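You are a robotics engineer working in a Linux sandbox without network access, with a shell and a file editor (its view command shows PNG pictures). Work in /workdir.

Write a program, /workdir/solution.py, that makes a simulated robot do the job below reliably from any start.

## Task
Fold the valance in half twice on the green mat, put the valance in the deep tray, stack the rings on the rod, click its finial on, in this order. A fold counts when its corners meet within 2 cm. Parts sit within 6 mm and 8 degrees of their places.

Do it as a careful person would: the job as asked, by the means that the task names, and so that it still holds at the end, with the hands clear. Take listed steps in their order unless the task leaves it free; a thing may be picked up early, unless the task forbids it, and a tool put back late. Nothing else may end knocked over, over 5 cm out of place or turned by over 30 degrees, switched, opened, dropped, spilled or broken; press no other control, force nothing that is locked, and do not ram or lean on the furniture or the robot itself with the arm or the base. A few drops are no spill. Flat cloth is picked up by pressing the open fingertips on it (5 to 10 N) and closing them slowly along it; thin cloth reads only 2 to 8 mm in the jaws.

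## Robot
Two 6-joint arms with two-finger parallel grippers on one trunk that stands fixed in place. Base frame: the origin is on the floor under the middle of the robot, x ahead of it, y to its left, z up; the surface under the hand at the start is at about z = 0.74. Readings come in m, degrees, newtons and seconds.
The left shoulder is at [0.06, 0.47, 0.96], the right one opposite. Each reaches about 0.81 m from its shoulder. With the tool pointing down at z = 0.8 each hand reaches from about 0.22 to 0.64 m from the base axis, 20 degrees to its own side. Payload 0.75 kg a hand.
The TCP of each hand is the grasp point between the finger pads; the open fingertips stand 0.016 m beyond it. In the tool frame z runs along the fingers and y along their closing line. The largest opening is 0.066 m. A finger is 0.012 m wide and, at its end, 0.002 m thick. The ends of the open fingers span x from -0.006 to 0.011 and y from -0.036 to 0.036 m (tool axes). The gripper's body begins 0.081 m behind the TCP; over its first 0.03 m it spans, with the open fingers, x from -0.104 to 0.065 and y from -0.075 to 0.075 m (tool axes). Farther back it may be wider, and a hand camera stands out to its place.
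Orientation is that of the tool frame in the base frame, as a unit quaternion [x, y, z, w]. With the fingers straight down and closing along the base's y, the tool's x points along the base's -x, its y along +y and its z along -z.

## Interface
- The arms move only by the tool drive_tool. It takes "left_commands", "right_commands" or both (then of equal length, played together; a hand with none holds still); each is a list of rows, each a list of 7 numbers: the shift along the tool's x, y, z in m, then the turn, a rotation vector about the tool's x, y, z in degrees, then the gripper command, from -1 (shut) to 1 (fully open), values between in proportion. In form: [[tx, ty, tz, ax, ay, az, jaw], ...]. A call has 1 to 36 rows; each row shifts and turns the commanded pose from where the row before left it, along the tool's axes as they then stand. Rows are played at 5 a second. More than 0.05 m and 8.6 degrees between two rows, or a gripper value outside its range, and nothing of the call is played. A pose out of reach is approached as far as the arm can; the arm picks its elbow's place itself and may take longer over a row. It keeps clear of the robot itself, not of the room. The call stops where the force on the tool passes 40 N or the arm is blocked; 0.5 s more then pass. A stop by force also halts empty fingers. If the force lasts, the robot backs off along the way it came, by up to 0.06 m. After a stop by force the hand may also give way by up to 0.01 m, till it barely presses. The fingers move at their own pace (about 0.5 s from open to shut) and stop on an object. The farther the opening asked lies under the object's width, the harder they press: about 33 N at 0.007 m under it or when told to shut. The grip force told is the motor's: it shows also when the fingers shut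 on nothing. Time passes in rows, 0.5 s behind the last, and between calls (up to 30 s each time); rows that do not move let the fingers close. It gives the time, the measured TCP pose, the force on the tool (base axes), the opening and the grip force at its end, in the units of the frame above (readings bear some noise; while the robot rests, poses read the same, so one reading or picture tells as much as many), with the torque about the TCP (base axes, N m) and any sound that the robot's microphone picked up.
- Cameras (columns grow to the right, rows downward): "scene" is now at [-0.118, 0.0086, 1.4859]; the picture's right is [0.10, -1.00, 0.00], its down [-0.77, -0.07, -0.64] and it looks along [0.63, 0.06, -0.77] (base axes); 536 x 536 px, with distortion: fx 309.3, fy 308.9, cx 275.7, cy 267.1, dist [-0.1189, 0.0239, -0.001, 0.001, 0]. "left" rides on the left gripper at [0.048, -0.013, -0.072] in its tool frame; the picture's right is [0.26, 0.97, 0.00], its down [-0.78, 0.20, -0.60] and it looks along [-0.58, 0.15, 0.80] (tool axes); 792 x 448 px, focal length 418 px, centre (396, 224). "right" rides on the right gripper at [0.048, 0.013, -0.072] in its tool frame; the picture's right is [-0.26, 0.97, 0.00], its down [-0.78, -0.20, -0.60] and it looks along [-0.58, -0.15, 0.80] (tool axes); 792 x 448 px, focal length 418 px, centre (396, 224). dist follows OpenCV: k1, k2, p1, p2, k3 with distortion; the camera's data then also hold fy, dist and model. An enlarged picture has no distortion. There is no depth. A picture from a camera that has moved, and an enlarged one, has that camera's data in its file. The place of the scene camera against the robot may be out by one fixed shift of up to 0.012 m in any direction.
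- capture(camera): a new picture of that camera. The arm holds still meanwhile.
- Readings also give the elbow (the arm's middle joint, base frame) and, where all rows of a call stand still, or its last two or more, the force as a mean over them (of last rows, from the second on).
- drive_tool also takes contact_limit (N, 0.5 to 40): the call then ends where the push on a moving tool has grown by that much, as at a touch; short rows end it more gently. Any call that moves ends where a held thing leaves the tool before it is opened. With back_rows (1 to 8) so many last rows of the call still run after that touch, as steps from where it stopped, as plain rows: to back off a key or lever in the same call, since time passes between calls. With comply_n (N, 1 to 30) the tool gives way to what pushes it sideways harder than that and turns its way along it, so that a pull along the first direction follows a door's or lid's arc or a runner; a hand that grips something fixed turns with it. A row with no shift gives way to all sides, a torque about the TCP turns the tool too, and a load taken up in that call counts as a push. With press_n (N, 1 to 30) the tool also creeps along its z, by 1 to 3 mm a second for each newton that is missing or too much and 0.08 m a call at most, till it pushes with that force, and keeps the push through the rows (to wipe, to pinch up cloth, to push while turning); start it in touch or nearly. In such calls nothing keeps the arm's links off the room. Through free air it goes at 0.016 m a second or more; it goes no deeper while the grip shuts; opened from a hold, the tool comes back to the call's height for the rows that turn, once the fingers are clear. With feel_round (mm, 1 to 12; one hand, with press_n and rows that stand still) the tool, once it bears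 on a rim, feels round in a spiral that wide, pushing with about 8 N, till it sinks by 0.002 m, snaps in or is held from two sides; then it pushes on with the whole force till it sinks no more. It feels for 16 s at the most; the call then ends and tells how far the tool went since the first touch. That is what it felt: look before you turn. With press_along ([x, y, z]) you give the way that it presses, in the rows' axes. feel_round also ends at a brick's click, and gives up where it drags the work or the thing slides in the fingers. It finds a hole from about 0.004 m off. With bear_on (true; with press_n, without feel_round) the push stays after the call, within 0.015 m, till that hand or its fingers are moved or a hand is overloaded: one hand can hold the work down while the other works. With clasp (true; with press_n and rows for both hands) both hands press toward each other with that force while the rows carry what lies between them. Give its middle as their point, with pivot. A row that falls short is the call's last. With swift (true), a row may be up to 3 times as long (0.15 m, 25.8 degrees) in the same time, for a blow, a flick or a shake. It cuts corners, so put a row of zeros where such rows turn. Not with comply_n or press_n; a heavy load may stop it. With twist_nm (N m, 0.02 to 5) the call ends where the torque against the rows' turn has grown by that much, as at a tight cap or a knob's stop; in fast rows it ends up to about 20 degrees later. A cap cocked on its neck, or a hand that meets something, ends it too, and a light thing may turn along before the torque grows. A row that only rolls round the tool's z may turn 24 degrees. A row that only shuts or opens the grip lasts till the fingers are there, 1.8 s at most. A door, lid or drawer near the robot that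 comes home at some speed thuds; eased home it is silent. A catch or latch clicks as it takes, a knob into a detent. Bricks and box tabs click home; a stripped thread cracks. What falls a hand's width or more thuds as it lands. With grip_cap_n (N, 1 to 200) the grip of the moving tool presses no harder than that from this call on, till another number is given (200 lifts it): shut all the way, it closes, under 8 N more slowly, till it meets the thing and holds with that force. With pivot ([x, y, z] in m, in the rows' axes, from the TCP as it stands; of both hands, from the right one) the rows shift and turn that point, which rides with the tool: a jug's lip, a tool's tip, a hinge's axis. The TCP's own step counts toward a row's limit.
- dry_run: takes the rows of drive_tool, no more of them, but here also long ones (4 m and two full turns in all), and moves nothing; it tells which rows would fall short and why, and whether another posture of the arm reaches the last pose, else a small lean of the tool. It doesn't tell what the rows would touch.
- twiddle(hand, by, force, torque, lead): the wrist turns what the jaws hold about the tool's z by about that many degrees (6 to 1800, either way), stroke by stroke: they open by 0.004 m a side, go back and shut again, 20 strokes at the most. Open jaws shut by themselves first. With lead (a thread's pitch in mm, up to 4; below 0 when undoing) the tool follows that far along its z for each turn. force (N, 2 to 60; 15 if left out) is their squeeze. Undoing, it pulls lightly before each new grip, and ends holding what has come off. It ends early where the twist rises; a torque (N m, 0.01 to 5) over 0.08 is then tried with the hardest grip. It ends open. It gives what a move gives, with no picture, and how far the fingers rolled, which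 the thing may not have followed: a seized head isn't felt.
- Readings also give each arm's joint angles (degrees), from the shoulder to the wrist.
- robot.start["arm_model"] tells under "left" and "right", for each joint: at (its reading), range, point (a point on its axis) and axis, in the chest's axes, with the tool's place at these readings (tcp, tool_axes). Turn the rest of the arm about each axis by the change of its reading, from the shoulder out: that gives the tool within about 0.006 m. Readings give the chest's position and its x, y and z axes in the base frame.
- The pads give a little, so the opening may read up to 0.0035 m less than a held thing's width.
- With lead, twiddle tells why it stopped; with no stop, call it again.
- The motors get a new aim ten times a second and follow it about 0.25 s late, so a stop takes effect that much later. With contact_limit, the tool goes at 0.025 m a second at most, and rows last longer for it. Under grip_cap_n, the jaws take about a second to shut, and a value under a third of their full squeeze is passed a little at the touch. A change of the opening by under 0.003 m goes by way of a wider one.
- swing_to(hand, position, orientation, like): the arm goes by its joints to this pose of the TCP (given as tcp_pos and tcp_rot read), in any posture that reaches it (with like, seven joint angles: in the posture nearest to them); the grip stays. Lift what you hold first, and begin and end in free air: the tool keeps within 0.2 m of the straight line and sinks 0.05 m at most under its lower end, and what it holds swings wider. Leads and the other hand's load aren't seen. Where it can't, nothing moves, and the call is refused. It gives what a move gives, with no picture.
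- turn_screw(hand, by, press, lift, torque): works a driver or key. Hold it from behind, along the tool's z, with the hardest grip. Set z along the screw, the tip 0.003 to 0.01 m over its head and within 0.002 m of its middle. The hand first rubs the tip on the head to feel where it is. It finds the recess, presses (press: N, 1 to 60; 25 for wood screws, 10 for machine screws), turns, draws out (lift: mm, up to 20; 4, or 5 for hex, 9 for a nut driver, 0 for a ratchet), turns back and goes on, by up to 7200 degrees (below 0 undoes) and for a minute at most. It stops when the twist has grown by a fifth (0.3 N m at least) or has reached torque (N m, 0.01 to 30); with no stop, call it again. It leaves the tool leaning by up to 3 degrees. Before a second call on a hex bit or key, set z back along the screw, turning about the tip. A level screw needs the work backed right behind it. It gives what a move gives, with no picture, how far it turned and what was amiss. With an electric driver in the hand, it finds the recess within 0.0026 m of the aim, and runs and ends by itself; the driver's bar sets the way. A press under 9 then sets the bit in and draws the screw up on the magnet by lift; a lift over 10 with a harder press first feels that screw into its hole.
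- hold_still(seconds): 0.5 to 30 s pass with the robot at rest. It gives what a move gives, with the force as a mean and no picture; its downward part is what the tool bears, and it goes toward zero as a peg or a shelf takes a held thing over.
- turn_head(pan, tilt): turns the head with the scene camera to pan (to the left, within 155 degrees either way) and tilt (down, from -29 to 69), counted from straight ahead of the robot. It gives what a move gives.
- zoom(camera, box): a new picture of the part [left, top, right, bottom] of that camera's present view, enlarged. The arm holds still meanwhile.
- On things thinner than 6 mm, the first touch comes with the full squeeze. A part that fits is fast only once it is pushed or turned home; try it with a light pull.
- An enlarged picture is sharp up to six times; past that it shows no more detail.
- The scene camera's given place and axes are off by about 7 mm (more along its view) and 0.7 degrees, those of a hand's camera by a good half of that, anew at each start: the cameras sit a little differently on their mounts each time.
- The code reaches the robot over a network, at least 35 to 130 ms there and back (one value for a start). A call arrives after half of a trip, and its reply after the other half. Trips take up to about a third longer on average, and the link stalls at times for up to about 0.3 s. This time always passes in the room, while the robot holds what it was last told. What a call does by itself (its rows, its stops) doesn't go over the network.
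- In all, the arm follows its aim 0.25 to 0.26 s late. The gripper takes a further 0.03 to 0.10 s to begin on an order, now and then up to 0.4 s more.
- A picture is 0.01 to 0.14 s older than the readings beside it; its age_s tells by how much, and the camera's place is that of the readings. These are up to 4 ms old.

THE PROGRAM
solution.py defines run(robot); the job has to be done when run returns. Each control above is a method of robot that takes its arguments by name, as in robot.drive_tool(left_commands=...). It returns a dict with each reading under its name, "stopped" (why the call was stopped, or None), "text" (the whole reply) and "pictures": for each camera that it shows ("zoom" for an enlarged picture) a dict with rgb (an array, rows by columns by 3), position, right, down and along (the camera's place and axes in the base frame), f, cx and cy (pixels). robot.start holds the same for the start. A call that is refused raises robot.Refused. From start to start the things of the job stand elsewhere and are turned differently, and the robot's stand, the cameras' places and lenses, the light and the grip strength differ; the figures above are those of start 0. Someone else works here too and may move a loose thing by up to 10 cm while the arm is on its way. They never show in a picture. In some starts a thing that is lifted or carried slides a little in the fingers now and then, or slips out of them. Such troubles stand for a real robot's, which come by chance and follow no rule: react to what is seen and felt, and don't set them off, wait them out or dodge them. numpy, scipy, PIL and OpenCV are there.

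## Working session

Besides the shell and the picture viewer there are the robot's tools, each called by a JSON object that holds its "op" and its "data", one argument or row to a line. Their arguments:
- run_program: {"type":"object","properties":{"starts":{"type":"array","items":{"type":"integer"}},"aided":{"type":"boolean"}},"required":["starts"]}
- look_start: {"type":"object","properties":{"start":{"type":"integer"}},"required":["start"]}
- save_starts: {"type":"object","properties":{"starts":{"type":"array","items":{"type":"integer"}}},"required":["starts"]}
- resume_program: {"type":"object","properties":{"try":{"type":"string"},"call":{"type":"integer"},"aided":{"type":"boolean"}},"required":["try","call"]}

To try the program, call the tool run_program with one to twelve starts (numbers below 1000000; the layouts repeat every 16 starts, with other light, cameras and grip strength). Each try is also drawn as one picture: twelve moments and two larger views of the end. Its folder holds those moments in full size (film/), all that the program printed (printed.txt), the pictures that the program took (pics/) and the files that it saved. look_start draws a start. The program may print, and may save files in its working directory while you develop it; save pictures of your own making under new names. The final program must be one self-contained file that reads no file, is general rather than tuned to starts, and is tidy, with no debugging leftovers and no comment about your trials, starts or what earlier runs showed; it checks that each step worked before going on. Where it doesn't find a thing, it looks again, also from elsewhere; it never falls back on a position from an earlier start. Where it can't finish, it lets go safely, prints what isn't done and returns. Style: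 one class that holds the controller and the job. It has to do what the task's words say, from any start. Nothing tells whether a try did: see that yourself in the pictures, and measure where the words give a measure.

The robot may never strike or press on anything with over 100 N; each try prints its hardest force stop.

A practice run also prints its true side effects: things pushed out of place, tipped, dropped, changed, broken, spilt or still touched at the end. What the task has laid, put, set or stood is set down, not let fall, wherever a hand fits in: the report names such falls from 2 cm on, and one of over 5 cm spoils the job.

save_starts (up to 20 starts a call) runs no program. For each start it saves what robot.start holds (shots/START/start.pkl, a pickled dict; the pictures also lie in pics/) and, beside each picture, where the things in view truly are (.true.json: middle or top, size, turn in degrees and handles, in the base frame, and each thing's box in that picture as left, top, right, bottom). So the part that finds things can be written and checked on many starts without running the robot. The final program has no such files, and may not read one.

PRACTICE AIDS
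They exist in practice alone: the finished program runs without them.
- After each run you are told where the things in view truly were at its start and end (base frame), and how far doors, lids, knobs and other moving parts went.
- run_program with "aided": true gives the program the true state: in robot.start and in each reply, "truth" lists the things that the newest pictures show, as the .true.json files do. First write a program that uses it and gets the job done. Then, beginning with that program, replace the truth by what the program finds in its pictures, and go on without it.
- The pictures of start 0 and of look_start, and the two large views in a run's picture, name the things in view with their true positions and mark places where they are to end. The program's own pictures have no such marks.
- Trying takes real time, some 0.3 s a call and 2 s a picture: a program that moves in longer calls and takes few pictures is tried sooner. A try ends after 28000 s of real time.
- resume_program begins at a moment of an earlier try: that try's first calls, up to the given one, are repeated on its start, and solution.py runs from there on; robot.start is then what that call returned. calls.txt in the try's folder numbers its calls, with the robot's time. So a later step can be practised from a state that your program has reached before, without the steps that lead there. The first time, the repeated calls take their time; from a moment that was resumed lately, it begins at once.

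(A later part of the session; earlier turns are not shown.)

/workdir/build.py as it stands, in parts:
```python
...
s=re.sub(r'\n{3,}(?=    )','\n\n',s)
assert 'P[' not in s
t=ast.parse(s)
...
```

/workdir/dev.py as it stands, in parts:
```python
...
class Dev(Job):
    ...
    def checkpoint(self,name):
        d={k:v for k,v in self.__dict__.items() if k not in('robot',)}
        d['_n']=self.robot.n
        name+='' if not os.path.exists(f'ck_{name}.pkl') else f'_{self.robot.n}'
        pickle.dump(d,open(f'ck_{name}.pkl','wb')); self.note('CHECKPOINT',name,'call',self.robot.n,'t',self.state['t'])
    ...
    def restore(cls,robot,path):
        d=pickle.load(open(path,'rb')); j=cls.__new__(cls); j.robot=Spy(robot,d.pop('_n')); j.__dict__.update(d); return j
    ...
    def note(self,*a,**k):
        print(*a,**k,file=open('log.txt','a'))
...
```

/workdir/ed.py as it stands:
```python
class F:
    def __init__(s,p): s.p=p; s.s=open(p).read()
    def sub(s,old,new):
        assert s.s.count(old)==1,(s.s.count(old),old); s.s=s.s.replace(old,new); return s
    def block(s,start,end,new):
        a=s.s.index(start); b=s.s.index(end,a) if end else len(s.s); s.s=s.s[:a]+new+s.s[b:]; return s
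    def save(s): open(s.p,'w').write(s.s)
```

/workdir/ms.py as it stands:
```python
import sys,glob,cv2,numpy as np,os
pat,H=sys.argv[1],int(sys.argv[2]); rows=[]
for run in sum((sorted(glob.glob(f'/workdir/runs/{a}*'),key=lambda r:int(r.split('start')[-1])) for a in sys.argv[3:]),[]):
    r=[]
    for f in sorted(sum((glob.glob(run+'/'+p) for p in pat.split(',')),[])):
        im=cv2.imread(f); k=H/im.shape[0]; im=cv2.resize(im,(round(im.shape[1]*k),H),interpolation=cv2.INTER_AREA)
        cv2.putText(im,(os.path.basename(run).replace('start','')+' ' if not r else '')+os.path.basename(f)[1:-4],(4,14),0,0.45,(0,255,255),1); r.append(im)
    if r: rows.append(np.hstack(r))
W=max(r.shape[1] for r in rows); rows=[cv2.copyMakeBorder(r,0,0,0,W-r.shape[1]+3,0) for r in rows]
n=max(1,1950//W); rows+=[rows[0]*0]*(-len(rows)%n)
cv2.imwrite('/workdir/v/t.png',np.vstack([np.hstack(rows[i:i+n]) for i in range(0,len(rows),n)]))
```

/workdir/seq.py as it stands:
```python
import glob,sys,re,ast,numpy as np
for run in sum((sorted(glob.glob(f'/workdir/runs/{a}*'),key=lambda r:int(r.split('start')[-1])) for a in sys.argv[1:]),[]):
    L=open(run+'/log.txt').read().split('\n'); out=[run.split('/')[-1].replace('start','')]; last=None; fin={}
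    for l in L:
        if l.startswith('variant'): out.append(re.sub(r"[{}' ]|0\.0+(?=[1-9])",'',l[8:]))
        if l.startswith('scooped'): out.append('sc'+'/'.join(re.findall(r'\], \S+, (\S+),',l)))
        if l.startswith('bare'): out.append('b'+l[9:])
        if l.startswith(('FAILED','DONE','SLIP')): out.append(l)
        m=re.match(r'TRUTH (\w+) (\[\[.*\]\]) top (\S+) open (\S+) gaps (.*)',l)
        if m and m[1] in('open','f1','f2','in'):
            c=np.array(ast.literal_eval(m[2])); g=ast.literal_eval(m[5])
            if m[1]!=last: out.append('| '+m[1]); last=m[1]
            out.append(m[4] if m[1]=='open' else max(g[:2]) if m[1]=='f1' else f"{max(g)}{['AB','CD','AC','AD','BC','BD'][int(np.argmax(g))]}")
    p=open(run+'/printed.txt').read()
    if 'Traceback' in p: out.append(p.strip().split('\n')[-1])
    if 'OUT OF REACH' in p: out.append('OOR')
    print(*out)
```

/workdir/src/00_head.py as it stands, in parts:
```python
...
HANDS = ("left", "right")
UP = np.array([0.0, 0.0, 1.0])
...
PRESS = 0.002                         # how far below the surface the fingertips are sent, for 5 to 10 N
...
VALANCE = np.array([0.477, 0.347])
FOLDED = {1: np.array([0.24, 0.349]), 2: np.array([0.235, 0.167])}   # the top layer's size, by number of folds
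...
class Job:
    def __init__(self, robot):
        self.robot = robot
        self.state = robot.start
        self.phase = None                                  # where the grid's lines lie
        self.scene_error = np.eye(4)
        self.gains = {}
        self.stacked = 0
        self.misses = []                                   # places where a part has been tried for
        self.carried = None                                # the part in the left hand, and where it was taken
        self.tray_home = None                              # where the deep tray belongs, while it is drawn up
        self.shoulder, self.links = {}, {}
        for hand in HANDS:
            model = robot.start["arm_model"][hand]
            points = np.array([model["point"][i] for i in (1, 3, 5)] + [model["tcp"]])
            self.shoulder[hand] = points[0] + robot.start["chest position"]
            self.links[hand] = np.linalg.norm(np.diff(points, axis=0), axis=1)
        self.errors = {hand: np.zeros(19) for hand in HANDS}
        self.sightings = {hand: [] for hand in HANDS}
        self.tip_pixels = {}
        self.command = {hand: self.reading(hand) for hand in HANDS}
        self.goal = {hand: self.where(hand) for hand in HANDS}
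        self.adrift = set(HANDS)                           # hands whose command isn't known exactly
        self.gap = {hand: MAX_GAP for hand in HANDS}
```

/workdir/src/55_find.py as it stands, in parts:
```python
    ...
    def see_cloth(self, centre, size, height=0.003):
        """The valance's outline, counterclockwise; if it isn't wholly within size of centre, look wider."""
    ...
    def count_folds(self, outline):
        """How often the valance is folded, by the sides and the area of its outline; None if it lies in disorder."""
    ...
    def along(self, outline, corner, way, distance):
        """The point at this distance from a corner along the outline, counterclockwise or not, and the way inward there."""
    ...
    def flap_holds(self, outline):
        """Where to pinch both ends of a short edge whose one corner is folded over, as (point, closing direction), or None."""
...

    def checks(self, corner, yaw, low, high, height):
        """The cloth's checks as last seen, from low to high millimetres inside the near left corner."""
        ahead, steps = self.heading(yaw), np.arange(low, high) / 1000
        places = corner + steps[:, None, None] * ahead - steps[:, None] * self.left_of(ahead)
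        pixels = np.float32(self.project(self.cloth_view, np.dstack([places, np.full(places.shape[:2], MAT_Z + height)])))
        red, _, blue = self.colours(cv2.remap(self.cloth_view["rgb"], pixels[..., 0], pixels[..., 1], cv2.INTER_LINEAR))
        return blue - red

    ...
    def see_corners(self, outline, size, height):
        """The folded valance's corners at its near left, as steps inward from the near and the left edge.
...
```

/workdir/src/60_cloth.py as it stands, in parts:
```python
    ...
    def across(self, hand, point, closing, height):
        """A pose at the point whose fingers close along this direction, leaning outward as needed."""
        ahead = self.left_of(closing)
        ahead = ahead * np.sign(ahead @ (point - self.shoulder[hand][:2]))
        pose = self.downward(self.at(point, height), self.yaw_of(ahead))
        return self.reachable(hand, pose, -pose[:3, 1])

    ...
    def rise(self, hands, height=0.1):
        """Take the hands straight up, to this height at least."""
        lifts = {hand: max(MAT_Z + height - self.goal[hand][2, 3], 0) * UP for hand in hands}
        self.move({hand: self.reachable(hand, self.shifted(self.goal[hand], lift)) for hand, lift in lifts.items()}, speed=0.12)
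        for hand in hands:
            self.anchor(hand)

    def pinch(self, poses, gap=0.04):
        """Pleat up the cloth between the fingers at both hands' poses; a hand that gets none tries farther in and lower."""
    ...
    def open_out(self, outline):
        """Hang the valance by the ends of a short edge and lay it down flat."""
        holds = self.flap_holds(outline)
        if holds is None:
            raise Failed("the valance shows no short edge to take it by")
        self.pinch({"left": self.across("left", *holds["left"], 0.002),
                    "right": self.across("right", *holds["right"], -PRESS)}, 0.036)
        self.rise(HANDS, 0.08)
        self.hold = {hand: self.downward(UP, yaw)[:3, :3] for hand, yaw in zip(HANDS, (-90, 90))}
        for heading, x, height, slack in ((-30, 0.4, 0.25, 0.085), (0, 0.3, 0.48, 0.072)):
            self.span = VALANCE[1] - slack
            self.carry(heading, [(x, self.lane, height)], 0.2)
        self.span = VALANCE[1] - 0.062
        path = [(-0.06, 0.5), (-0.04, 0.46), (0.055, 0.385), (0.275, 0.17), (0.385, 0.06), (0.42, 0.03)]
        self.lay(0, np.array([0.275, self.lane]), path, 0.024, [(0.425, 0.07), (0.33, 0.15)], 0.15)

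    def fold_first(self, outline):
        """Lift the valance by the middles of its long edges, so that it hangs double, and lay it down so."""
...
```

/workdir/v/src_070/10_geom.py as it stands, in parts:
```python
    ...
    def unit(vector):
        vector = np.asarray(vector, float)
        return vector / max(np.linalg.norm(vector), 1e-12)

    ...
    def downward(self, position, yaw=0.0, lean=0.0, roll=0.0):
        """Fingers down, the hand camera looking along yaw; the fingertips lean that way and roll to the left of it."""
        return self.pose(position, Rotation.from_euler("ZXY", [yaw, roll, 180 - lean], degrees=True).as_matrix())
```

{"op": "run_program", "data": {
  "starts": [304,305,306,307,308,309,310,311,312,313,314,315],
  "aided": true
}}

```text
start 304: the program ran to its end; ended at 387 s after 254 calls; force stops 0; side effects: none; picture: runs/075_start304/film.png
truly, at the start (base frame, m): valance middle [0.434, 0.061, 0.746], its own corners [[0.379, 0.039, 0.742], [0.331, -0.185, 0.745], [0.425, 0.087, 0.754], [0.553, 0.305, 0.742]], 60% lying open; green mat top [0.612, 0.069, 0.74], turned -90.0 degrees; order tray top [0.427, -0.34, 0.745], turned -102.0 degrees; curtain ring rod middle [0.562, 0.37, 0.785], turned -88.0 degrees; curtain ring middle [0.291, 0.534, 0.745], turned 118.0 degrees; curtain ring middle [0.272, 0.398, 0.75], turned 27.0 degrees; curtain ring middle [0.337, 0.41, 0.75], turned -87.0 degrees; curtain ring middle [0.424, 0.552, 0.745], turned 167.0 degrees; curtain ring middle [0.554, 0.462, 0.745], turned -69.0 degrees; ball finial middle [0.478, 0.454, 0.755], turned -60.0 degrees; curtain ring tray middle [0.337, 0.375, 0.744], turned -87.0 degrees
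truly, at the end (base frame, m): valance middle [0.437, -0.356, 0.749], its own corners [[0.339, -0.252, 0.746], [0.347, -0.252, 0.748], [0.344, -0.244, 0.749], [0.348, -0.253, 0.753]], 26% lying open; green mat top [0.612, 0.069, 0.74], turned -90.0 degrees; order tray top [0.433, -0.342, 0.745], turned -102.0 degrees; curtain ring rod middle [0.562, 0.37, 0.785], turned -88.0 degrees; curtain ring middle [0.562, 0.371, 0.793], turned 97.0 degrees; curtain ring middle [0.563, 0.371, 0.803], turned 35.0 degrees; curtain ring middle [0.562, 0.369, 0.782], turned -65.0 degrees; curtain ring middle [0.562, 0.37, 0.772], turned 145.0 degrees; curtain ring middle [0.562, 0.371, 0.761], turned -51.0 degrees; ball finial middle [0.562, 0.37, 0.834], turned -72.0 degrees; curtain ring tray middle [0.337, 0.375, 0.744], turned -87.0 degrees; bobbin case middle [0.35, -0.57, 0.747], turned -90.0 degrees; hem guide middle [0.275, -0.614, 0.748], turned -90.0 degrees; deep tray middle [0.433, -0.342, 0.755], turned -102.0 degrees; bobbin cover middle [0.445, -0.575, 0.758], turned -90.0 degrees; wound bobbin middle [0.35, -0.64, 0.746], turned -90.0 degrees

start 305: the program ran to its end; ended at 434 s after 291 calls; force stops 0; side effects: none; picture: runs/075_start305/film.png
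truly, at the start (base frame, m): valance middle [0.434, 0.012, 0.746], its own corners [[0.379, -0.011, 0.742], [0.331, -0.234, 0.745], [0.425, 0.038, 0.754], [0.553, 0.255, 0.742]], 60% lying open; green mat top [0.612, 0.019, 0.74], turned -90.0 degrees; order tray top [0.424, -0.367, 0.745], turned -87.0 degrees; curtain ring rod middle [0.518, 0.31, 0.785], turned -88.0 degrees; curtain ring middle [0.314, 0.292, 0.75], turned 15.0 degrees; curtain ring middle [0.425, 0.269, 0.75], turned -77.0 degrees; curtain ring middle [0.402, 0.348, 0.75], turned -133.0 degrees; curtain ring middle [0.417, 0.468, 0.745], turned -103.0 degrees; curtain ring middle [0.626, 0.294, 0.745], turned 119.0 degrees; ball finial middle [0.306, 0.545, 0.755], turned 1.0 degrees; curtain ring tray middle [0.35, 0.316, 0.744], turned -91.0 degrees; deep tray middle [0.424, -0.367, 0.755], turned -87.0 degrees
truly, at the end (base frame, m): valance middle [0.43, -0.369, 0.749], its own corners [[0.301, -0.302, 0.746], [0.305, -0.305, 0.748], [0.303, -0.297, 0.749], [0.309, -0.31, 0.752]], 26% lying open; green mat top [0.612, 0.019, 0.74], turned -90.0 degrees; order tray top [0.422, -0.37, 0.745], turned -88.0 degrees; curtain ring rod middle [0.517, 0.313, 0.785], turned -88.0 degrees; curtain ring middle [0.517, 0.313, 0.803], turned 33.0 degrees; curtain ring middle [0.516, 0.314, 0.782], turned -47.0 degrees; curtain ring middle [0.516, 0.312, 0.793], turned -133.0 degrees; curtain ring middle [0.515, 0.314, 0.772], turned -124.0 degrees; curtain ring middle [0.515, 0.313, 0.761], turned 105.0 degrees; ball finial middle [0.517, 0.313, 0.834], turned -20.0 degrees; curtain ring tray middle [0.35, 0.316, 0.744], turned -91.0 degrees; deep tray middle [0.422, -0.37, 0.755], turned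 -88.0 degrees; bobbin case middle [0.35, -0.62, 0.747], turned -90.0 degrees; hem guide middle [0.275, -0.664, 0.748], turned -90.0 degrees; bobbin cover middle [0.445, -0.625, 0.758], turned -90.0 degrees; wound bobbin middle [0.35, -0.69, 0.746], turned -90.0 degrees

start 306: the program ran to its end; ended at 153 s after 101 calls; force stops 0; side effects: none; picture: runs/075_start306/film.png
truly, at the start (base frame, m): valance middle [0.434, 0.011, 0.746], its own corners [[0.379, -0.011, 0.742], [0.331, -0.235, 0.745], [0.425, 0.037, 0.754], [0.553, 0.255, 0.742]], 60% lying open; green mat top [0.612, 0.019, 0.74], turned -90.0 degrees; order tray top [0.403, -0.368, 0.745], turned -88.0 degrees; curtain ring rod middle [0.515, 0.31, 0.785], turned -90.0 degrees; curtain ring middle [0.315, 0.296, 0.75], turned 159.0 degrees; curtain ring middle [0.362, 0.483, 0.745], turned -103.0 degrees; curtain ring middle [0.489, 0.514, 0.745], turned -98.0 degrees; curtain ring middle [0.4, 0.371, 0.75], turned 6.0 degrees; curtain ring middle [0.565, 0.398, 0.745], turned 35.0 degrees; ball finial middle [0.257, 0.357, 0.76], turned 80.0 degrees; curtain ring tray middle [0.333, 0.324, 0.744], turned -88.0 degrees; deep tray middle [0.403, -0.368, 0.755], turned -88.0 degrees
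truly, at the end (base frame, m): valance middle [0.395, 0.041, 0.744], its own corners [[0.261, -0.112, 0.743], [0.267, -0.102, 0.741], [0.299, 0.219, 0.741], [0.303, 0.204, 0.747]], 47% lying open; green mat top [0.612, 0.019, 0.74], turned -90.0 degrees; order tray top [0.403, -0.368, 0.745], turned -88.0 degrees; curtain ring rod middle [0.515, 0.31, 0.785], turned -90.0 degrees; curtain ring middle [0.315, 0.296, 0.75], turned 159.0 degrees; curtain ring middle [0.362, 0.483, 0.745], turned -103.0 degrees; curtain ring middle [0.489, 0.514, 0.745], turned -98.0 degrees; curtain ring middle [0.4, 0.371, 0.75], turned 6.0 degrees; curtain ring middle [0.565, 0.398, 0.745], turned 35.0 degrees; ball finial middle [0.257, 0.357, 0.76], turned 80.0 degrees; curtain ring tray middle [0.333, 0.324, 0.744], turned -88.0 degrees; deep tray middle [0.403, -0.368, 0.755], turned -88.0 degrees; bobbin case middle [0.35, -0.62, 0.747], turned -90.0 degrees; hem guide middle [0.275, -0.664, 0.748], turned -90.0 degrees; bobbin cover middle [0.445, -0.625, 0.758], turned -90.0 degrees; wound bobbin middle [0.35, -0.69, 0.746], turned -90.0 degrees
Not done: fold the valance twice, put the valance in the deep tray, stack the rings on the rod, click the finial on (the valance shows no short edge to take it by).

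start 307: the program ran to its end; ended at 406 s after 268 calls; force stops 0; side effects: none; picture: runs/075_start307/film.png
truly, at the start (base frame, m): valance middle [0.434, 0.012, 0.746], its own corners [[0.379, -0.011, 0.742], [0.331, -0.234, 0.745], [0.425, 0.038, 0.754], [0.553, 0.255, 0.742]], 60% lying open; green mat top [0.612, 0.019, 0.74], turned -90.0 degrees; curtain ring rod middle [0.578, 0.33, 0.785], turned 2.0 degrees; curtain ring middle [0.475, 0.334, 0.745], turned -103.0 degrees; curtain ring middle [0.293, 0.354, 0.75], turned -135.0 degrees; curtain ring middle [0.376, 0.346, 0.75], turned 83.0 degrees; curtain ring middle [0.344, 0.507, 0.745], turned -121.0 degrees; curtain ring middle [0.486, 0.406, 0.745], turned -55.0 degrees; ball finial middle [0.347, 0.27, 0.76], turned -165.0 degrees; curtain ring tray middle [0.328, 0.318, 0.744], turned -85.0 degrees; deep tray middle [0.405, -0.377, 0.755], turned -94.0 degrees
truly, at the end (base frame, m): valance middle [0.415, -0.388, 0.749], its own corners [[0.293, -0.31, 0.746], [0.303, -0.31, 0.748], [0.299, -0.302, 0.748], [0.304, -0.307, 0.751]], 26% lying open; green mat top [0.612, 0.019, 0.74], turned -90.0 degrees; order tray top [0.408, -0.379, 0.745], turned -94.0 degrees; curtain ring rod middle [0.578, 0.33, 0.785], turned 2.0 degrees; curtain ring middle [0.576, 0.329, 0.772], turned -98.0 degrees; curtain ring middle [0.578, 0.329, 0.803], turned -111.0 degrees; curtain ring middle [0.578, 0.328, 0.782], turned 88.0 degrees; curtain ring middle [0.579, 0.329, 0.793], turned -147.0 degrees; curtain ring middle [0.577, 0.328, 0.761], turned -101.0 degrees; ball finial middle [0.578, 0.33, 0.834], turned -140.0 degrees; curtain ring tray middle [0.328, 0.318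, 0.744], turned -85.0 degrees; deep tray middle [0.408, -0.379, 0.755], turned -94.0 degrees; bobbin case middle [0.35, -0.62, 0.747], turned -90.0 degrees; hem guide middle [0.275, -0.664, 0.748], turned -90.0 degrees; bobbin cover middle [0.445, -0.625, 0.758], turned -90.0 degrees; wound bobbin middle [0.35, -0.69, 0.746], turned -90.0 degrees

start 308: the program ran to its end; ended at 92 s after 61 calls; force stops 0; side effects: none; picture: runs/075_start308/film.png
truly, at the start (base frame, m): valance middle [0.434, 0.012, 0.746], its own corners [[0.379, -0.011, 0.742], [0.331, -0.234, 0.745], [0.425, 0.038, 0.754], [0.553, 0.255, 0.742]], 60% lying open; green mat top [0.612, 0.019, 0.74], turned -90.0 degrees; curtain ring rod middle [0.509, 0.308, 0.785], turned -93.0 degrees; curtain ring middle [0.266, 0.476, 0.745], turned 109.0 degrees; curtain ring middle [0.514, 0.399, 0.745], turned -169.0 degrees; curtain ring middle [0.595, 0.374, 0.745], turned -69.0 degrees; curtain ring middle [0.309, 0.332, 0.75], turned -82.0 degrees; curtain ring middle [0.349, 0.44, 0.745], turned 33.0 degrees; ball finial middle [0.426, 0.484, 0.755], turned 74.0 degrees; curtain ring tray middle [0.319, 0.312, 0.744], turned -89.0 degrees
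truly, at the end (base frame, m): valance middle [0.389, 0.031, 0.743], its own corners [[0.275, -0.154, 0.746], [0.296, -0.146, 0.741], [0.292, 0.208, 0.741], [0.269, 0.196, 0.758]], 50% lying open; green mat top [0.612, 0.019, 0.74], turned -90.0 degrees; order tray top [0.416, -0.393, 0.745], turned -90.0 degrees; curtain ring rod middle [0.509, 0.308, 0.785], turned -93.0 degrees; curtain ring middle [0.266, 0.476, 0.745], turned 109.0 degrees; curtain ring middle [0.514, 0.399, 0.745], turned -169.0 degrees; curtain ring middle [0.595, 0.374, 0.745], turned -69.0 degrees; curtain ring middle [0.309, 0.332, 0.75], turned -82.0 degrees; curtain ring middle [0.349, 0.44, 0.745], turned 33.0 degrees; ball finial middle [0.426, 0.484, 0.755], turned 74.0 degrees; curtain ring tray middle [0.319, 0.312, 0.744], turned -89.0 degrees; deep tray middle [0.416, -0.393, 0.755], turned -90.0 degrees; bobbin case middle [0.35, -0.62, 0.747], turned -90.0 degrees; hem guide middle [0.275, -0.664, 0.748], turned -90.0 degrees; bobbin cover middle [0.445, -0.625, 0.758], turned -90.0 degrees; wound bobbin middle [0.35, -0.69, 0.746], turned -90.0 degrees
Not done: fold the valance twice, put the valance in the deep tray, stack the rings on the rod, click the finial on (the valance shows no short edge to take it by).

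start 309: the program ran to its end; ended at 382 s after 256 calls; force stops 0; side effects: none; picture: runs/075_start309/film.png
truly, at the start (base frame, m): valance middle [0.434, 0.011, 0.746], its own corners [[0.379, -0.011, 0.742], [0.331, -0.235, 0.745], [0.425, 0.037, 0.754], [0.553, 0.255, 0.742]], 60% lying open; green mat top [0.612, 0.019, 0.74], turned -90.0 degrees; order tray top [0.449, -0.38, 0.745], turned -82.0 degrees; curtain ring rod middle [0.546, 0.359, 0.785], turned -87.0 degrees; curtain ring middle [0.371, 0.455, 0.745], turned -77.0 degrees; curtain ring middle [0.284, 0.34, 0.75], turned -44.0 degrees; curtain ring middle [0.39, 0.335, 0.75], turned -100.0 degrees; curtain ring middle [0.304, 0.263, 0.75], turned -14.0 degrees; curtain ring middle [0.316, 0.565, 0.745], turned -18.0 degrees; ball finial middle [0.418, 0.263, 0.76], turned -94.0 degrees; curtain ring tray middle [0.349, 0.303, 0.744], turned -94.0 degrees
truly, at the end (base frame, m): valance middle [0.455, -0.385, 0.749], its own corners [[0.328, -0.311, 0.746], [0.333, -0.312, 0.748], [0.336, -0.305, 0.748], [0.339, -0.316, 0.751]], 27% lying open; green mat top [0.612, 0.019, 0.74], turned -90.0 degrees; order tray top [0.445, -0.385, 0.745], turned -83.0 degrees; curtain ring rod middle [0.545, 0.358, 0.785], turned -87.0 degrees; curtain ring middle [0.545, 0.357, 0.772], turned -89.0 degrees; curtain ring middle [0.545, 0.359, 0.803], turned -26.0 degrees; curtain ring middle [0.544, 0.357, 0.761], turned -82.0 degrees; curtain ring middle [0.545, 0.36, 0.793], turned 20.0 degrees; curtain ring middle [0.546, 0.36, 0.782], turned -121.0 degrees; ball finial middle [0.545, 0.358, 0.834], turned -76.0 degrees; curtain ring tray middle [0.349, 0.303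, 0.744], turned -94.0 degrees; bobbin case middle [0.35, -0.62, 0.747], turned -90.0 degrees; hem guide middle [0.275, -0.664, 0.748], turned -90.0 degrees; deep tray middle [0.445, -0.385, 0.755], turned -83.0 degrees; bobbin cover middle [0.445, -0.625, 0.758], turned -90.0 degrees; wound bobbin middle [0.35, -0.69, 0.746], turned -90.0 degrees

start 310: the program ran to its end; ended at 388 s after 255 calls; force stops 0; side effects: none; picture: runs/075_start310/film.png
truly, at the start (base frame, m): valance middle [0.483, 0.112, 0.746], its own corners [[0.429, 0.089, 0.742], [0.381, -0.134, 0.745], [0.475, 0.138, 0.754], [0.603, 0.356, 0.742]], 60% lying open; green mat top [0.662, 0.119, 0.74], turned -90.0 degrees; order tray top [0.496, -0.274, 0.745], turned -95.0 degrees; curtain ring rod middle [0.617, 0.416, 0.785], turned -116.0 degrees; curtain ring middle [0.31, 0.45, 0.75], turned -90.0 degrees; curtain ring middle [0.484, 0.541, 0.745], turned -103.0 degrees; curtain ring middle [0.311, 0.38, 0.75], turned -69.0 degrees; curtain ring middle [0.363, 0.548, 0.745], turned -85.0 degrees; curtain ring middle [0.575, 0.513, 0.745], turned 91.0 degrees; ball finial middle [0.436, 0.362, 0.76], turned -115.0 degrees; curtain ring tray middle [0.38, 0.415, 0.744], turned -90.0 degrees; deep tray middle [0.496, -0.274, 0.755], turned -95.0 degrees
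truly, at the end (base frame, m): valance middle [0.507, -0.274, 0.748], its own corners [[0.395, -0.18, 0.746], [0.402, -0.18, 0.748], [0.403, -0.174, 0.749], [0.405, -0.189, 0.751]], 26% lying open; green mat top [0.662, 0.119, 0.74], turned -90.0 degrees; order tray top [0.498, -0.272, 0.745], turned -95.0 degrees; curtain ring rod middle [0.617, 0.416, 0.785], turned -116.0 degrees; curtain ring middle [0.616, 0.416, 0.803], turned -56.0 degrees; curtain ring middle [0.618, 0.418, 0.772], turned -116.0 degrees; curtain ring middle [0.617, 0.416, 0.793], turned -34.0 degrees; curtain ring middle [0.617, 0.415, 0.782], turned -100.0 degrees; curtain ring middle [0.617, 0.416, 0.761], turned 66.0 degrees; ball finial middle [0.617, 0.416, 0.834], turned -100.0 degrees; curtain ring tray middle [0.38, 0.415, 0.744], turned -90.0 degrees; hem guide middle [0.325, -0.564, 0.748], turned -90.0 degrees; bobbin case middle [0.4, -0.52, 0.747], turned -90.0 degrees; wound bobbin middle [0.4, -0.59, 0.746], turned -90.0 degrees; guide thumb nut middle [0.32, -0.655, 0.745], turned -90.0 degrees; bobbin cover middle [0.495, -0.525, 0.758], turned -90.0 degrees

start 311: the program ran to its end; ended at 425 s after 282 calls; force stops 0; side effects: none; picture: runs/075_start311/film.png
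truly, at the start (base frame, m): valance middle [0.484, 0.061, 0.746], its own corners [[0.429, 0.039, 0.742], [0.381, -0.185, 0.745], [0.475, 0.087, 0.754], [0.603, 0.305, 0.742]], 60% lying open; green mat top [0.662, 0.069, 0.74], turned -90.0 degrees; order tray top [0.481, -0.342, 0.745], turned -92.0 degrees; curtain ring rod middle [0.572, 0.378, 0.785], turned -83.0 degrees; curtain ring middle [0.331, 0.412, 0.75], turned -101.0 degrees; curtain ring middle [0.531, 0.566, 0.745], turned -132.0 degrees; curtain ring middle [0.535, 0.462, 0.745], turned -94.0 degrees; curtain ring middle [0.406, 0.329, 0.75], turned 119.0 degrees; curtain ring middle [0.435, 0.403, 0.75], turned 25.0 degrees; ball finial middle [0.68, 0.358, 0.755], turned -26.0 degrees; curtain ring tray middle [0.381, 0.369, 0.744], turned -101.0 degrees; deep tray middle [0.481, -0.342, 0.755], turned -92.0 degrees
truly, at the end (base frame, m): valance middle [0.481, -0.344, 0.749], its own corners [[0.362, -0.257, 0.746], [0.369, -0.257, 0.75], [0.373, -0.249, 0.751], [0.374, -0.263, 0.754]], 26% lying open; green mat top [0.662, 0.069, 0.74], turned -90.0 degrees; order tray top [0.48, -0.345, 0.745], turned -93.0 degrees; curtain ring rod middle [0.572, 0.378, 0.785], turned -83.0 degrees; curtain ring middle [0.572, 0.378, 0.803], turned -101.0 degrees; curtain ring middle [0.574, 0.377, 0.772], turned -144.0 degrees; curtain ring middle [0.572, 0.378, 0.761], turned -75.0 degrees; curtain ring middle [0.573, 0.378, 0.793], turned 116.0 degrees; curtain ring middle [0.573, 0.379, 0.782], turned 87.0 degrees; ball finial middle [0.572, 0.378, 0.834], turned -26.0 degrees; curtain ring tray middle [0.381, 0.369, 0.744], turned -101.0 degrees; hem guide middle [0.325, -0.614, 0.748],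 turned -90.0 degrees; bobbin case middle [0.4, -0.57, 0.747], turned -90.0 degrees; deep tray middle [0.48, -0.345, 0.755], turned -93.0 degrees; wound bobbin middle [0.4, -0.64, 0.746], turned -90.0 degrees; bobbin cover middle [0.495, -0.575, 0.758], turned -90.0 degrees

start 312: the program ran to its end; ended at 372 s after 256 calls; force stops 0; side effects: none; picture: runs/075_start312/film.png
truly, at the start (base frame, m): valance middle [0.434, 0.011, 0.746], its own corners [[0.379, -0.011, 0.742], [0.331, -0.235, 0.745], [0.425, 0.037, 0.754], [0.553, 0.255, 0.742]], 60% lying open; green mat top [0.612, 0.019, 0.74], turned -90.0 degrees; order tray top [0.408, -0.383, 0.745], turned -94.0 degrees; curtain ring rod middle [0.54, 0.323, 0.785], turned 154.0 degrees; curtain ring middle [0.257, 0.482, 0.745], turned 117.0 degrees; curtain ring middle [0.287, 0.323, 0.75], turned -134.0 degrees; curtain ring middle [0.357, 0.378, 0.75], turned -92.0 degrees; curtain ring middle [0.295, 0.394, 0.75], turned -119.0 degrees; curtain ring middle [0.587, 0.468, 0.745], turned -23.0 degrees; ball finial middle [0.404, 0.302, 0.76], turned -78.0 degrees; curtain ring tray middle [0.354, 0.343, 0.744], turned -92.0 degrees
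truly, at the end (base frame, m): valance middle [0.413, -0.386, 0.749], its own corners [[0.291, -0.306, 0.747], [0.297, -0.307, 0.748], [0.299, -0.298, 0.748], [0.302, -0.31, 0.751]], 26% lying open; green mat top [0.612, 0.019, 0.74], turned -90.0 degrees; order tray top [0.411, -0.386, 0.745], turned -94.0 degrees; curtain ring rod middle [0.54, 0.323, 0.785], turned 154.0 degrees; curtain ring middle [0.54, 0.321, 0.803], turned 89.0 degrees; curtain ring middle [0.54, 0.322, 0.793], turned -120.0 degrees; curtain ring middle [0.541, 0.321, 0.772], turned -79.0 degrees; curtain ring middle [0.539, 0.322, 0.782], turned -56.0 degrees; curtain ring middle [0.541, 0.322, 0.761], turned -39.0 degrees; ball finial middle [0.54, 0.323, 0.834], turned -74.0 degrees; curtain ring tray middle [0.354, 0.344, 0.744], turned -92.0 degrees; deep tray middle [0.411, -0.386, 0.755], turned -94.0 degrees; bobbin case middle [0.35, -0.62, 0.747], turned -90.0 degrees; hem guide middle [0.275, -0.664, 0.748], turned -90.0 degrees; bobbin cover middle [0.445, -0.625, 0.758], turned -90.0 degrees; wound bobbin middle [0.35, -0.69, 0.746], turned -90.0 degrees

start 313: the program ran to its end; ended at 411 s after 280 calls; force stops 0; side effects: none; picture: runs/075_start313/film.png
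truly, at the start (base frame, m): valance middle [0.434, 0.011, 0.746], its own corners [[0.379, -0.011, 0.742], [0.331, -0.235, 0.745], [0.425, 0.037, 0.754], [0.553, 0.255, 0.742]], 60% lying open; green mat top [0.612, 0.019, 0.74], turned -90.0 degrees; order tray top [0.433, -0.38, 0.745], turned -98.0 degrees; curtain ring rod middle [0.514, 0.314, 0.785], turned -89.0 degrees; curtain ring middle [0.412, 0.452, 0.745], turned -120.0 degrees; curtain ring middle [0.328, 0.283, 0.75], turned 123.0 degrees; curtain ring middle [0.358, 0.569, 0.745], turned 171.0 degrees; curtain ring middle [0.52, 0.408, 0.745], turned -6.0 degrees; curtain ring middle [0.613, 0.26, 0.745], turned -108.0 degrees; ball finial middle [0.257, 0.308, 0.76], turned -91.0 degrees; curtain ring tray middle [0.341, 0.322, 0.744], turned -94.0 degrees; deep tray middle [0.433, -0.38, 0.755], turned -98.0 degrees
truly, at the end (base frame, m): valance middle [0.442, -0.38, 0.749], its own corners [[0.34, -0.276, 0.746], [0.342, -0.285, 0.749], [0.347, -0.274, 0.751], [0.345, -0.286, 0.753]], 26% lying open; green mat top [0.612, 0.019, 0.74], turned -90.0 degrees; order tray top [0.43, -0.378, 0.745], turned -98.0 degrees; curtain ring rod middle [0.514, 0.314, 0.785], turned -89.0 degrees; curtain ring middle [0.514, 0.314, 0.782], turned -139.0 degrees; curtain ring middle [0.515, 0.315, 0.803], turned 155.0 degrees; curtain ring middle [0.514, 0.314, 0.793], turned 112.0 degrees; curtain ring middle [0.516, 0.315, 0.772], turned 26.0 degrees; curtain ring middle [0.516, 0.314, 0.761], turned -107.0 degrees; ball finial middle [0.514, 0.314, 0.834], turned -89.0 degrees; curtain ring tray middle [0.339, 0.322, 0.744], turned -94.0 degrees; deep tray middle [0.43, -0.378, 0.755], turned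 -98.0 degrees; bobbin case middle [0.35, -0.62, 0.747], turned -90.0 degrees; hem guide middle [0.275, -0.664, 0.748], turned -90.0 degrees; bobbin cover middle [0.445, -0.625, 0.758], turned -90.0 degrees; wound bobbin middle [0.35, -0.69, 0.746], turned -90.0 degrees

start 314: the program ran to its end; ended at 418 s after 273 calls; force stops 0; side effects: none; picture: runs/075_start314/film.png
truly, at the start (base frame, m): valance middle [0.434, 0.111, 0.746], its own corners [[0.379, 0.089, 0.742], [0.331, -0.135, 0.745], [0.425, 0.137, 0.754], [0.553, 0.355, 0.742]], 60% lying open; green mat top [0.612, 0.119, 0.74], turned -90.0 degrees; order tray top [0.423, -0.28, 0.745], turned -83.0 degrees; curtain ring rod middle [0.515, 0.41, 0.785], turned -90.0 degrees; curtain ring middle [0.393, 0.452, 0.75], turned -167.0 degrees; curtain ring middle [0.272, 0.369, 0.75], turned -84.0 degrees; curtain ring middle [0.336, 0.447, 0.75], turned -84.0 degrees; curtain ring middle [0.271, 0.567, 0.745], turned 139.0 degrees; curtain ring middle [0.544, 0.495, 0.745], turned -46.0 degrees; ball finial middle [0.446, 0.615, 0.755], turned -19.0 degrees; curtain ring tray middle [0.338, 0.412, 0.744], turned -84.0 degrees; deep tray middle [0.423, -0.28, 0.755], turned -83.0 degrees
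truly, at the end (base frame, m): valance middle [0.431, -0.277, 0.748], its own corners [[0.304, -0.206, 0.746], [0.311, -0.204, 0.748], [0.309, -0.198, 0.749], [0.315, -0.21, 0.753]], 27% lying open; green mat top [0.612, 0.119, 0.74], turned -90.0 degrees; order tray top [0.422, -0.28, 0.745], turned -83.0 degrees; curtain ring rod middle [0.515, 0.41, 0.785], turned -90.0 degrees; curtain ring middle [0.515, 0.411, 0.772], turned -173.0 degrees; curtain ring middle [0.516, 0.411, 0.793], turned -71.0 degrees; curtain ring middle [0.515, 0.412, 0.782], turned -71.0 degrees; curtain ring middle [0.515, 0.412, 0.803], turned 103.0 degrees; curtain ring middle [0.515, 0.411, 0.761], turned 18.0 degrees; ball finial middle [0.515, 0.41, 0.834], turned -44.0 degrees; curtain ring tray middle [0.338, 0.412, 0.744], turned -84.0 degrees; hem guide middle [0.275, -0.564, 0.748], turned -90.0 degrees; bobbin case middle [0.35, -0.52, 0.747], turned -90.0 degrees; wound bobbin middle [0.35, -0.59, 0.746], turned -90.0 degrees; bobbin cover middle [0.445, -0.525, 0.758], turned -90.0 degrees; guide thumb nut middle [0.27, -0.655, 0.745], turned -90.0 degrees

start 315: the program ran to its end; ended at 430 s after 287 calls; force stops 0; side effects: none; picture: runs/075_start315/film.png
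truly, at the start (base frame, m): valance middle [0.434, 0.011, 0.746], its own corners [[0.379, -0.011, 0.742], [0.331, -0.235, 0.745], [0.425, 0.037, 0.754], [0.553, 0.255, 0.742]], 60% lying open; green mat top [0.612, 0.019, 0.74], turned -90.0 degrees; order tray top [0.428, -0.372, 0.745], turned -94.0 degrees; curtain ring rod middle [0.569, 0.324, 0.785], turned 2.0 degrees; curtain ring middle [0.308, 0.503, 0.745], turned 86.0 degrees; curtain ring middle [0.259, 0.285, 0.75], turned -83.0 degrees; curtain ring middle [0.252, 0.367, 0.75], turned 97.0 degrees; curtain ring middle [0.482, 0.349, 0.745], turned 53.0 degrees; curtain ring middle [0.546, 0.498, 0.745], turned -42.0 degrees; ball finial middle [0.325, 0.295, 0.76], turned -115.0 degrees; curtain ring tray middle [0.324, 0.329, 0.744], turned -83.0 degrees
truly, at the end (base frame, m): valance middle [0.432, -0.385, 0.749], its own corners [[0.32, -0.292, 0.746], [0.329, -0.293, 0.748], [0.324, -0.287, 0.749], [0.328, -0.299, 0.752]], 26% lying open; green mat top [0.612, 0.019, 0.74], turned -90.0 degrees; order tray top [0.426, -0.373, 0.745], turned -95.0 degrees; curtain ring rod middle [0.569, 0.324, 0.785], turned 2.0 degrees; curtain ring middle [0.57, 0.323, 0.782], turned 60.0 degrees; curtain ring middle [0.57, 0.324, 0.793], turned -89.0 degrees; curtain ring middle [0.57, 0.324, 0.803], turned 108.0 degrees; curtain ring middle [0.569, 0.325, 0.772], turned 13.0 degrees; curtain ring middle [0.57, 0.324, 0.761], turned -59.0 degrees; ball finial middle [0.569, 0.324, 0.834], turned -101.0 degrees; curtain ring tray middle [0.324, 0.329, 0.744], turned -83.0 degrees; deep tray middle [0.426, -0.373, 0.755], turned -95.0 degrees; bobbin case middle [0.35, -0.62, 0.747], turned -90.0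 degrees; hem guide middle [0.275, -0.664, 0.748], turned -90.0 degrees; bobbin cover middle [0.445, -0.625, 0.758], turned -90.0 degrees; wound bobbin middle [0.35, -0.69, 0.746], turned -90.0 degrees
```

```bash
cd /workdir; python3 seq.py 075
```

```text
075_304 | open 0.6 0.98 | f1 16 16 12 10 b5 | f2 18AD 18AD 18AD sc7.0/4.0 | in 19AD 19AD 12AD DONE
075_305 | open 0.6 0.94 | f1 19 19 13 12 b5 | f2 16CD 16CD 15CD 14CD 14CD sc7.6/2.2 | in 18CD 18CD 14CD DONE
075_306 | open 0.6 0.91 | f1 18 18 16 16 14 13 12 b2 SLIP | open 0.47 FAILED the valance shows no short edge to take it by
075_307 | open 0.6 0.86 | f1 20 20 19 16 16 13 13 b6 | f2 13AB 13AB 13AB sc6.8/8.6 | in 12AD 12AD DONE
075_308 | open 0.6 0.92 | f1 30 30 31 FAILED the valance shows no short edge to take it by
075_309 | open 0.6 0.9 | f1 15 15 9 b4 | f2 17AD 17AD 11AD 11AD sc7.9/3.6 | in 18CD 18CD 13AD DONE
075_310 | open 0.6 0.94 | f1 15 15 11 b3 | f2 13CD 13CD 13CD sc10.1/4.8 | in 20CD 20CD 15CD DONE
075_311 | open 0.6 0.91 | f1 17 17 11 b4 | f2 19AD 19AD 12AD 12AD sc9.9/3.6 | in 21CD 21CD 19CD 19CD 16AD DONE
075_312 | open 0.6 0.93 | f1 15 15 13 10 b3 | f2 16AD 16AD 12AD 12AD sc9.5/3.5 | in 12CD 12CD DONE
075_313 | open 0.6 0.93 | f1 12 12 9 9 b3 | f2 15AD 15AD 12AD 12AD sc7.3/4.0 | in 17CD 17CD 17CD 13AD DONE
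075_314 | open 0.6 0.92 | f1 15 15 13 11 b4 | f2 15AD 15AD 15AD sc11.1/4.6 | in 18CD 18CD 17CD 15CD 19CD 13CD DONE
075_315 | open 0.6 0.88 | f1 18 18 13 10 b6 | f2 19AD 19AD 17AD 17AD sc7.0/3.1 | in 15AD 15AD 12CD DONE
```

```bash
cd /workdir; for s in 306 308; do grep -v '^corners' runs/075_start$s/log.txt | cut -c1-210; done; python3 ms.py 's*_cloth.png' 240 075_start306 075_start308
```

```text
CHECKPOINT calibrate call 20 t 16.9
lane 0.035 0.25
CHECKPOINT choose_lane call 22 t 16.9
TRUTH open [[378, -12, 2], [330, -236, 5], [424, 36, 14], [552, 254, 2]] top 0.766 open 0.6 gaps [229, 253, 68, 318, 288, 538]
CHECKPOINT foldsNone call 23 t 16.9
pinched #28 t=30 [('l', [457.0, 5.0, 4.0], 3.3, 6.0, 7.9), ('r', [354.0, -199.0, -0.0], 8.9, 2.7, 7.4)]
TRUTH open [[266, -132, 5], [727, -113, 4], [688, 196, 31], [292, 216, 3]] top 0.771 open 0.91 gaps [461, 397, 535, 349, 313, 545]
CHECKPOINT folds0 call 37 t 51.2
pinched #42 t=62 [('l', [531.0, 195.0, 1.0], 8.1, 2.7, 7.7), ('r', [511.0, -122.0, -0.0], 3.6, 2.4, 13.3)]
TRUTH f1 [[270, -154, 4], [274, -142, 1], [274, 212, 1], [272, 196, 8]] top 0.754 open 0.52 gaps [13, 18, 366, 350, 354, 338]
CHECKPOINT folds1 call 50 t 79.0
TRUTH f1 [[270, -154, 4], [274, -142, 1], [274, 212, 1], [272, 196, 8]] top 0.754 open 0.52 gaps [13, 18, 366, 350, 354, 338]
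top 1 [-0.8 14. ] [ 2.5 -1. ] [ 1.5 -1. ] [15.7  1.   2.5] False 0
TRUTH f1 [[267, -148, 4], [271, -136, 1], [281, 219, 1], [279, 204, 6]] top 0.753 open 0.51 gaps [13, 16, 367, 352, 355, 340]
top 1 [-0. 13.] [1.  0.1] [ 1. -1.] [14.6  1.   2.5] False 0
TRUTH f1 [[263, -142, 4], [268, -131, 1], [285, 224, 1], [283, 209, 6]] top 0.753 open 0.52 gaps [12, 16, 367, 352, 355, 340]
top 1 [-0. 13.] [ 1.  -0.9] [-0.  -0.9] [14.5  1.   3.5] False 1
TRUTH f1 [[262, -139, 3], [267, -130, 1], [285, 225, 1], [285, 212, 7]] top 0.754 open 0.51 gaps [10, 14, 365, 352, 355, 343]
top 1 [ 2. 11.] [1.  0.1] [ 0.9 -1. ] [12.7  1.1  3.5] False 1
TRUTH f1 [[260, -136, 4], [267, -130, 1], [285, 225, 1], [287, 214, 7]] top 0.755 open 0.51 gaps [10, 13, 362, 351, 355, 345]
top 1 [4. 9.] [1.  1.2] [ 0.9 -0.9] [11.1  2.1  3.5] False 1
TRUTH f1 [[259, -134, 3], [267, -129, 1], [287, 226, 1], [290, 216, 7]] top 0.755 open 0.51 gaps [10, 12, 361, 351, 356, 346]
top 1 [4. 8.] [ 1.  -0.8] [-0.1 -0.8] [10.5  1.1  2. ] False 2
CHECKPOINT dressed1 call 86 t 127.0
bare 0.012
pinched #91 t=139 [('r', [271.0, 53.0, 0.0], 5.6, 9.0, 10.1), ('l', [496.0, 30.0, 2.0], 7.6, 3.9, 6.1)]
STOP #92 t=140 l n=4 at [492.5  32.6  39. ] err [  0.8  -2.4 -41. ] [ 0.6  0.8 -0.1] F [-0.9, 1.2, 1.1] gap 2.4 8.1  stopped in row 4 (right hand): the held thing left the tool; the commanded pose is now the me
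STOP #92 t=140 r n=4 at [269.8  53.9  40.1] err [  2.7   3.5 -39.9] [ 0.5  0.  -0.1] F [0.2, -0.3, 0.8] gap 0.0 0.1  stopped in row 4 (right hand): the held thing left the tool; the commanded pose is now the me
SLIP
TRUTH open [[260, -113, 3], [266, -103, 1], [298, 218, 1], [302, 203, 7]] top 0.772 open 0.47 gaps [12, 17, 333, 319, 323, 308]
CHECKPOINT foldsNone_98 call 98 t 149.9
FAILED the valance shows no short edge to take it by
CHECKPOINT calibrate call 20 t 17.6
lane 0.035 0.25
CHECKPOINT choose_lane call 22 t 17.6
TRUTH open [[375, -11, 2], [327, -234, 5], [421, 38, 14], [549, 255, 2]] top 0.766 open 0.6 gaps [228, 252, 68, 318, 288, 537]
CHECKPOINT foldsNone call 23 t 17.6
pinched #28 t=30 [('l', [449.0, 4.0, 3.0], 1.2, 2.6, 7.7), ('r', [350.0, -203.0, 0.0], 8.4, 2.6, 7.9)]
TRUTH open [[289, -145, 2], [744, -135, 5], [663, 200, 3], [284, 206, 4]] top 0.766 open 0.92 gaps [455, 379, 509, 351, 345, 573]
CHECKPOINT folds0 call 37 t 51.7
pinched #42 t=62 [('l', [525.0, 195.0, 1.0], 3.8, 2.7, 7.8), ('r', [520.0, -127.0, 0.0], 7.1, 3.4, 11.4)]
TRUTH f1 [[271, -156, 5], [292, -146, 1], [289, 208, 1], [275, 194, 24]] top 0.764 open 0.5 gaps [24, 30, 364, 351, 354, 341]
CHECKPOINT folds1 call 50 t 78.4
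TRUTH f1 [[271, -156, 5], [292, -146, 1], [289, 208, 1], [275, 194, 24]] top 0.764 open 0.5 gaps [24, 30, 364, 351, 354, 341]
top 1 [28.8 14.5] [2.3 8.8] [ 7.6 -1. ] [27.3 11.1  2.5] False 0
TRUTH f1 [[271, -154, 6], [292, -146, 1], [288, 208, 1], [265, 196, 18]] top 0.759 open 0.5 gaps [23, 31, 362, 350, 354, 343]
top 1 [0.6 7.1] [2.  6.2] [19.8 -1. ] [21.3 19.2  2.5] False 0
CHECKPOINT dressed1 call 58 t 88.5
FAILED the valance shows no short edge to take it by
```

View /workdir/v/t.png

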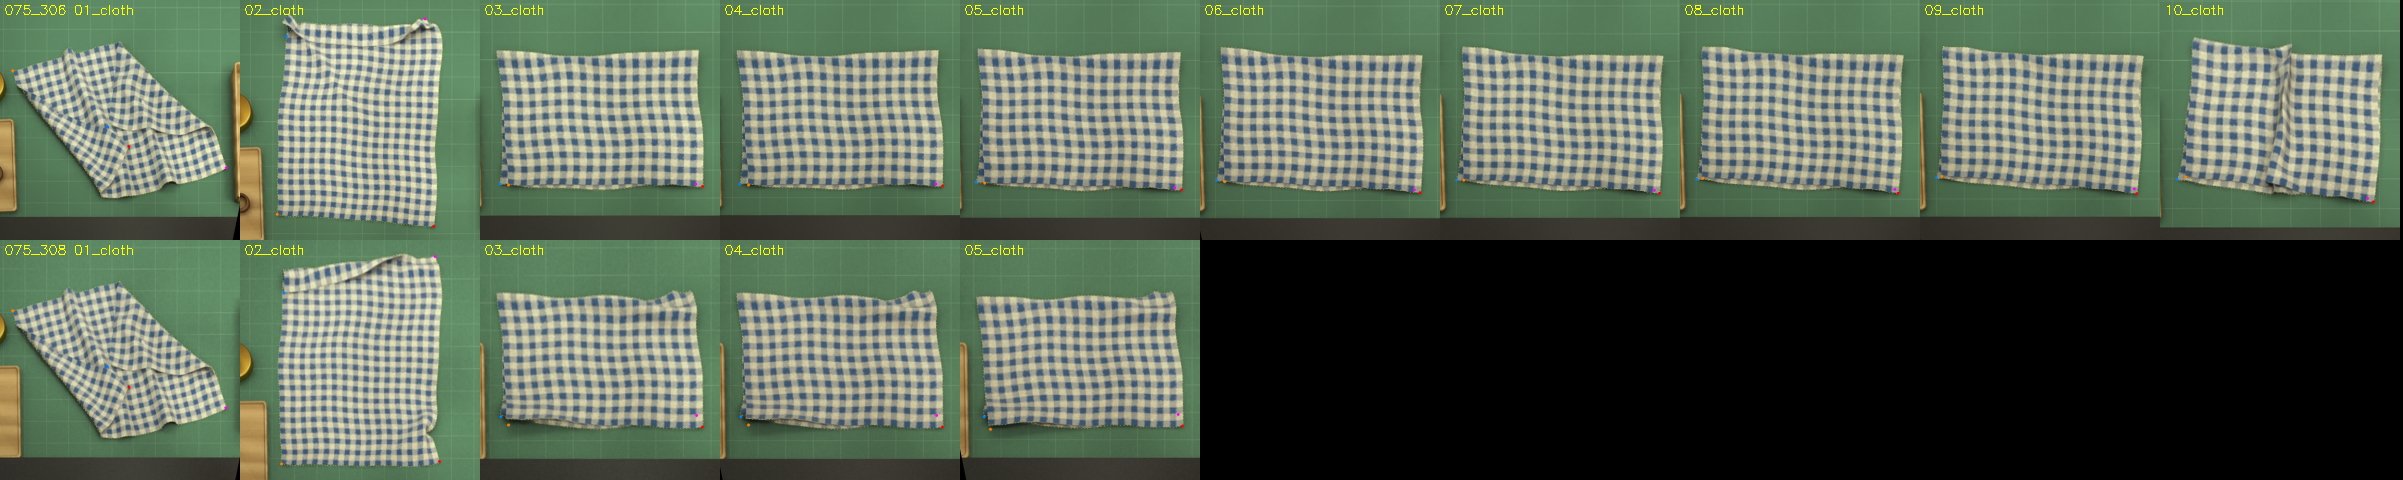

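```bash
cd /workdir; sed -i "s/assert 'P\[' not in s/assert not re.search(r'\\\\bP\\\\[',s)/" build.py; python3 - <<'E'
from ed import F
f=F('src/55_find.py')
f.sub('''    def checks(self,''','''    def edge_holds(self, outline):
        """Where to pinch the two corners that lie nearest to the robot, as (point, closing direction)."""
        corners, holds = self.corners(outline), {}
        for hand, index, way in (("left", 3, -1), ("right", 0, 1)):
            lengthwise, crosswise = (self.unit(self.along(outline, corners[index], own, 0.06)[0] - corners[index])
                                     for own in (way, -way))
            holds[hand] = (corners[index] + 0.028 * lengthwise + 0.026 * crosswise, lengthwise)
        return holds

    def checks(self,''')
f.save()
f=F('src/60_cloth.py')
f.block('        holds = self.flap_holds(outline)','            self.span = VALANCE[1] - slack','''        flap = None if self.hung else self.flap_holds(outline)
        holds = flap or self.edge_holds(outline)
        self.pinch({"left": self.across("left", *holds["left"], 0.002 if flap else -PRESS),
                    "right": self.across("right", *holds["right"], -PRESS)}, 0.036)
        self.rise(HANDS, 0.08)
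        self.hung = True
        self.hold = {hand: self.downward(UP, yaw)[:3, :3] for hand, yaw in zip(HANDS, (-90, 90))}
        for heading, x, height, slack in ((-30 if flap else 0, 0.4, 0.25, 0.085), (0, 0.3, 0.48, 0.072)):
''')
f.save()
f=F('src/00_head.py')
f.sub("        self.stacked = 0\n","        self.hung = False                                  # whether the valance has been hung out yet\n        self.stacked = 0\n").save()
E
cat > e51.py <<'E'
def run(robot):
    s,ck=('308','dressed1') if robot.start['t']<100 else ('306','foldsNone_98')
    j=Dev.restore(robot,f'/workdir/runs/075_start{s}/ck_{ck}.pkl'); j.hung=True
    see=lambda:j.see_cloth((0.5,j.lane),0.7)
    o=see()
    for k in range(3):
        j.open_out(o); o=see(); j.checkpoint('flat')
        if j.count_folds(o)!=0: continue
        j.fold_first(o); o=see()
        a=j.see_corners(o,FOLDED[1],0.0045); j.note('top',a[2]*1000,a[3]*1000,a[4]*1000); j.checkpoint('f1')
E
./mk.sh e51.py
```

```text
(no output)
```

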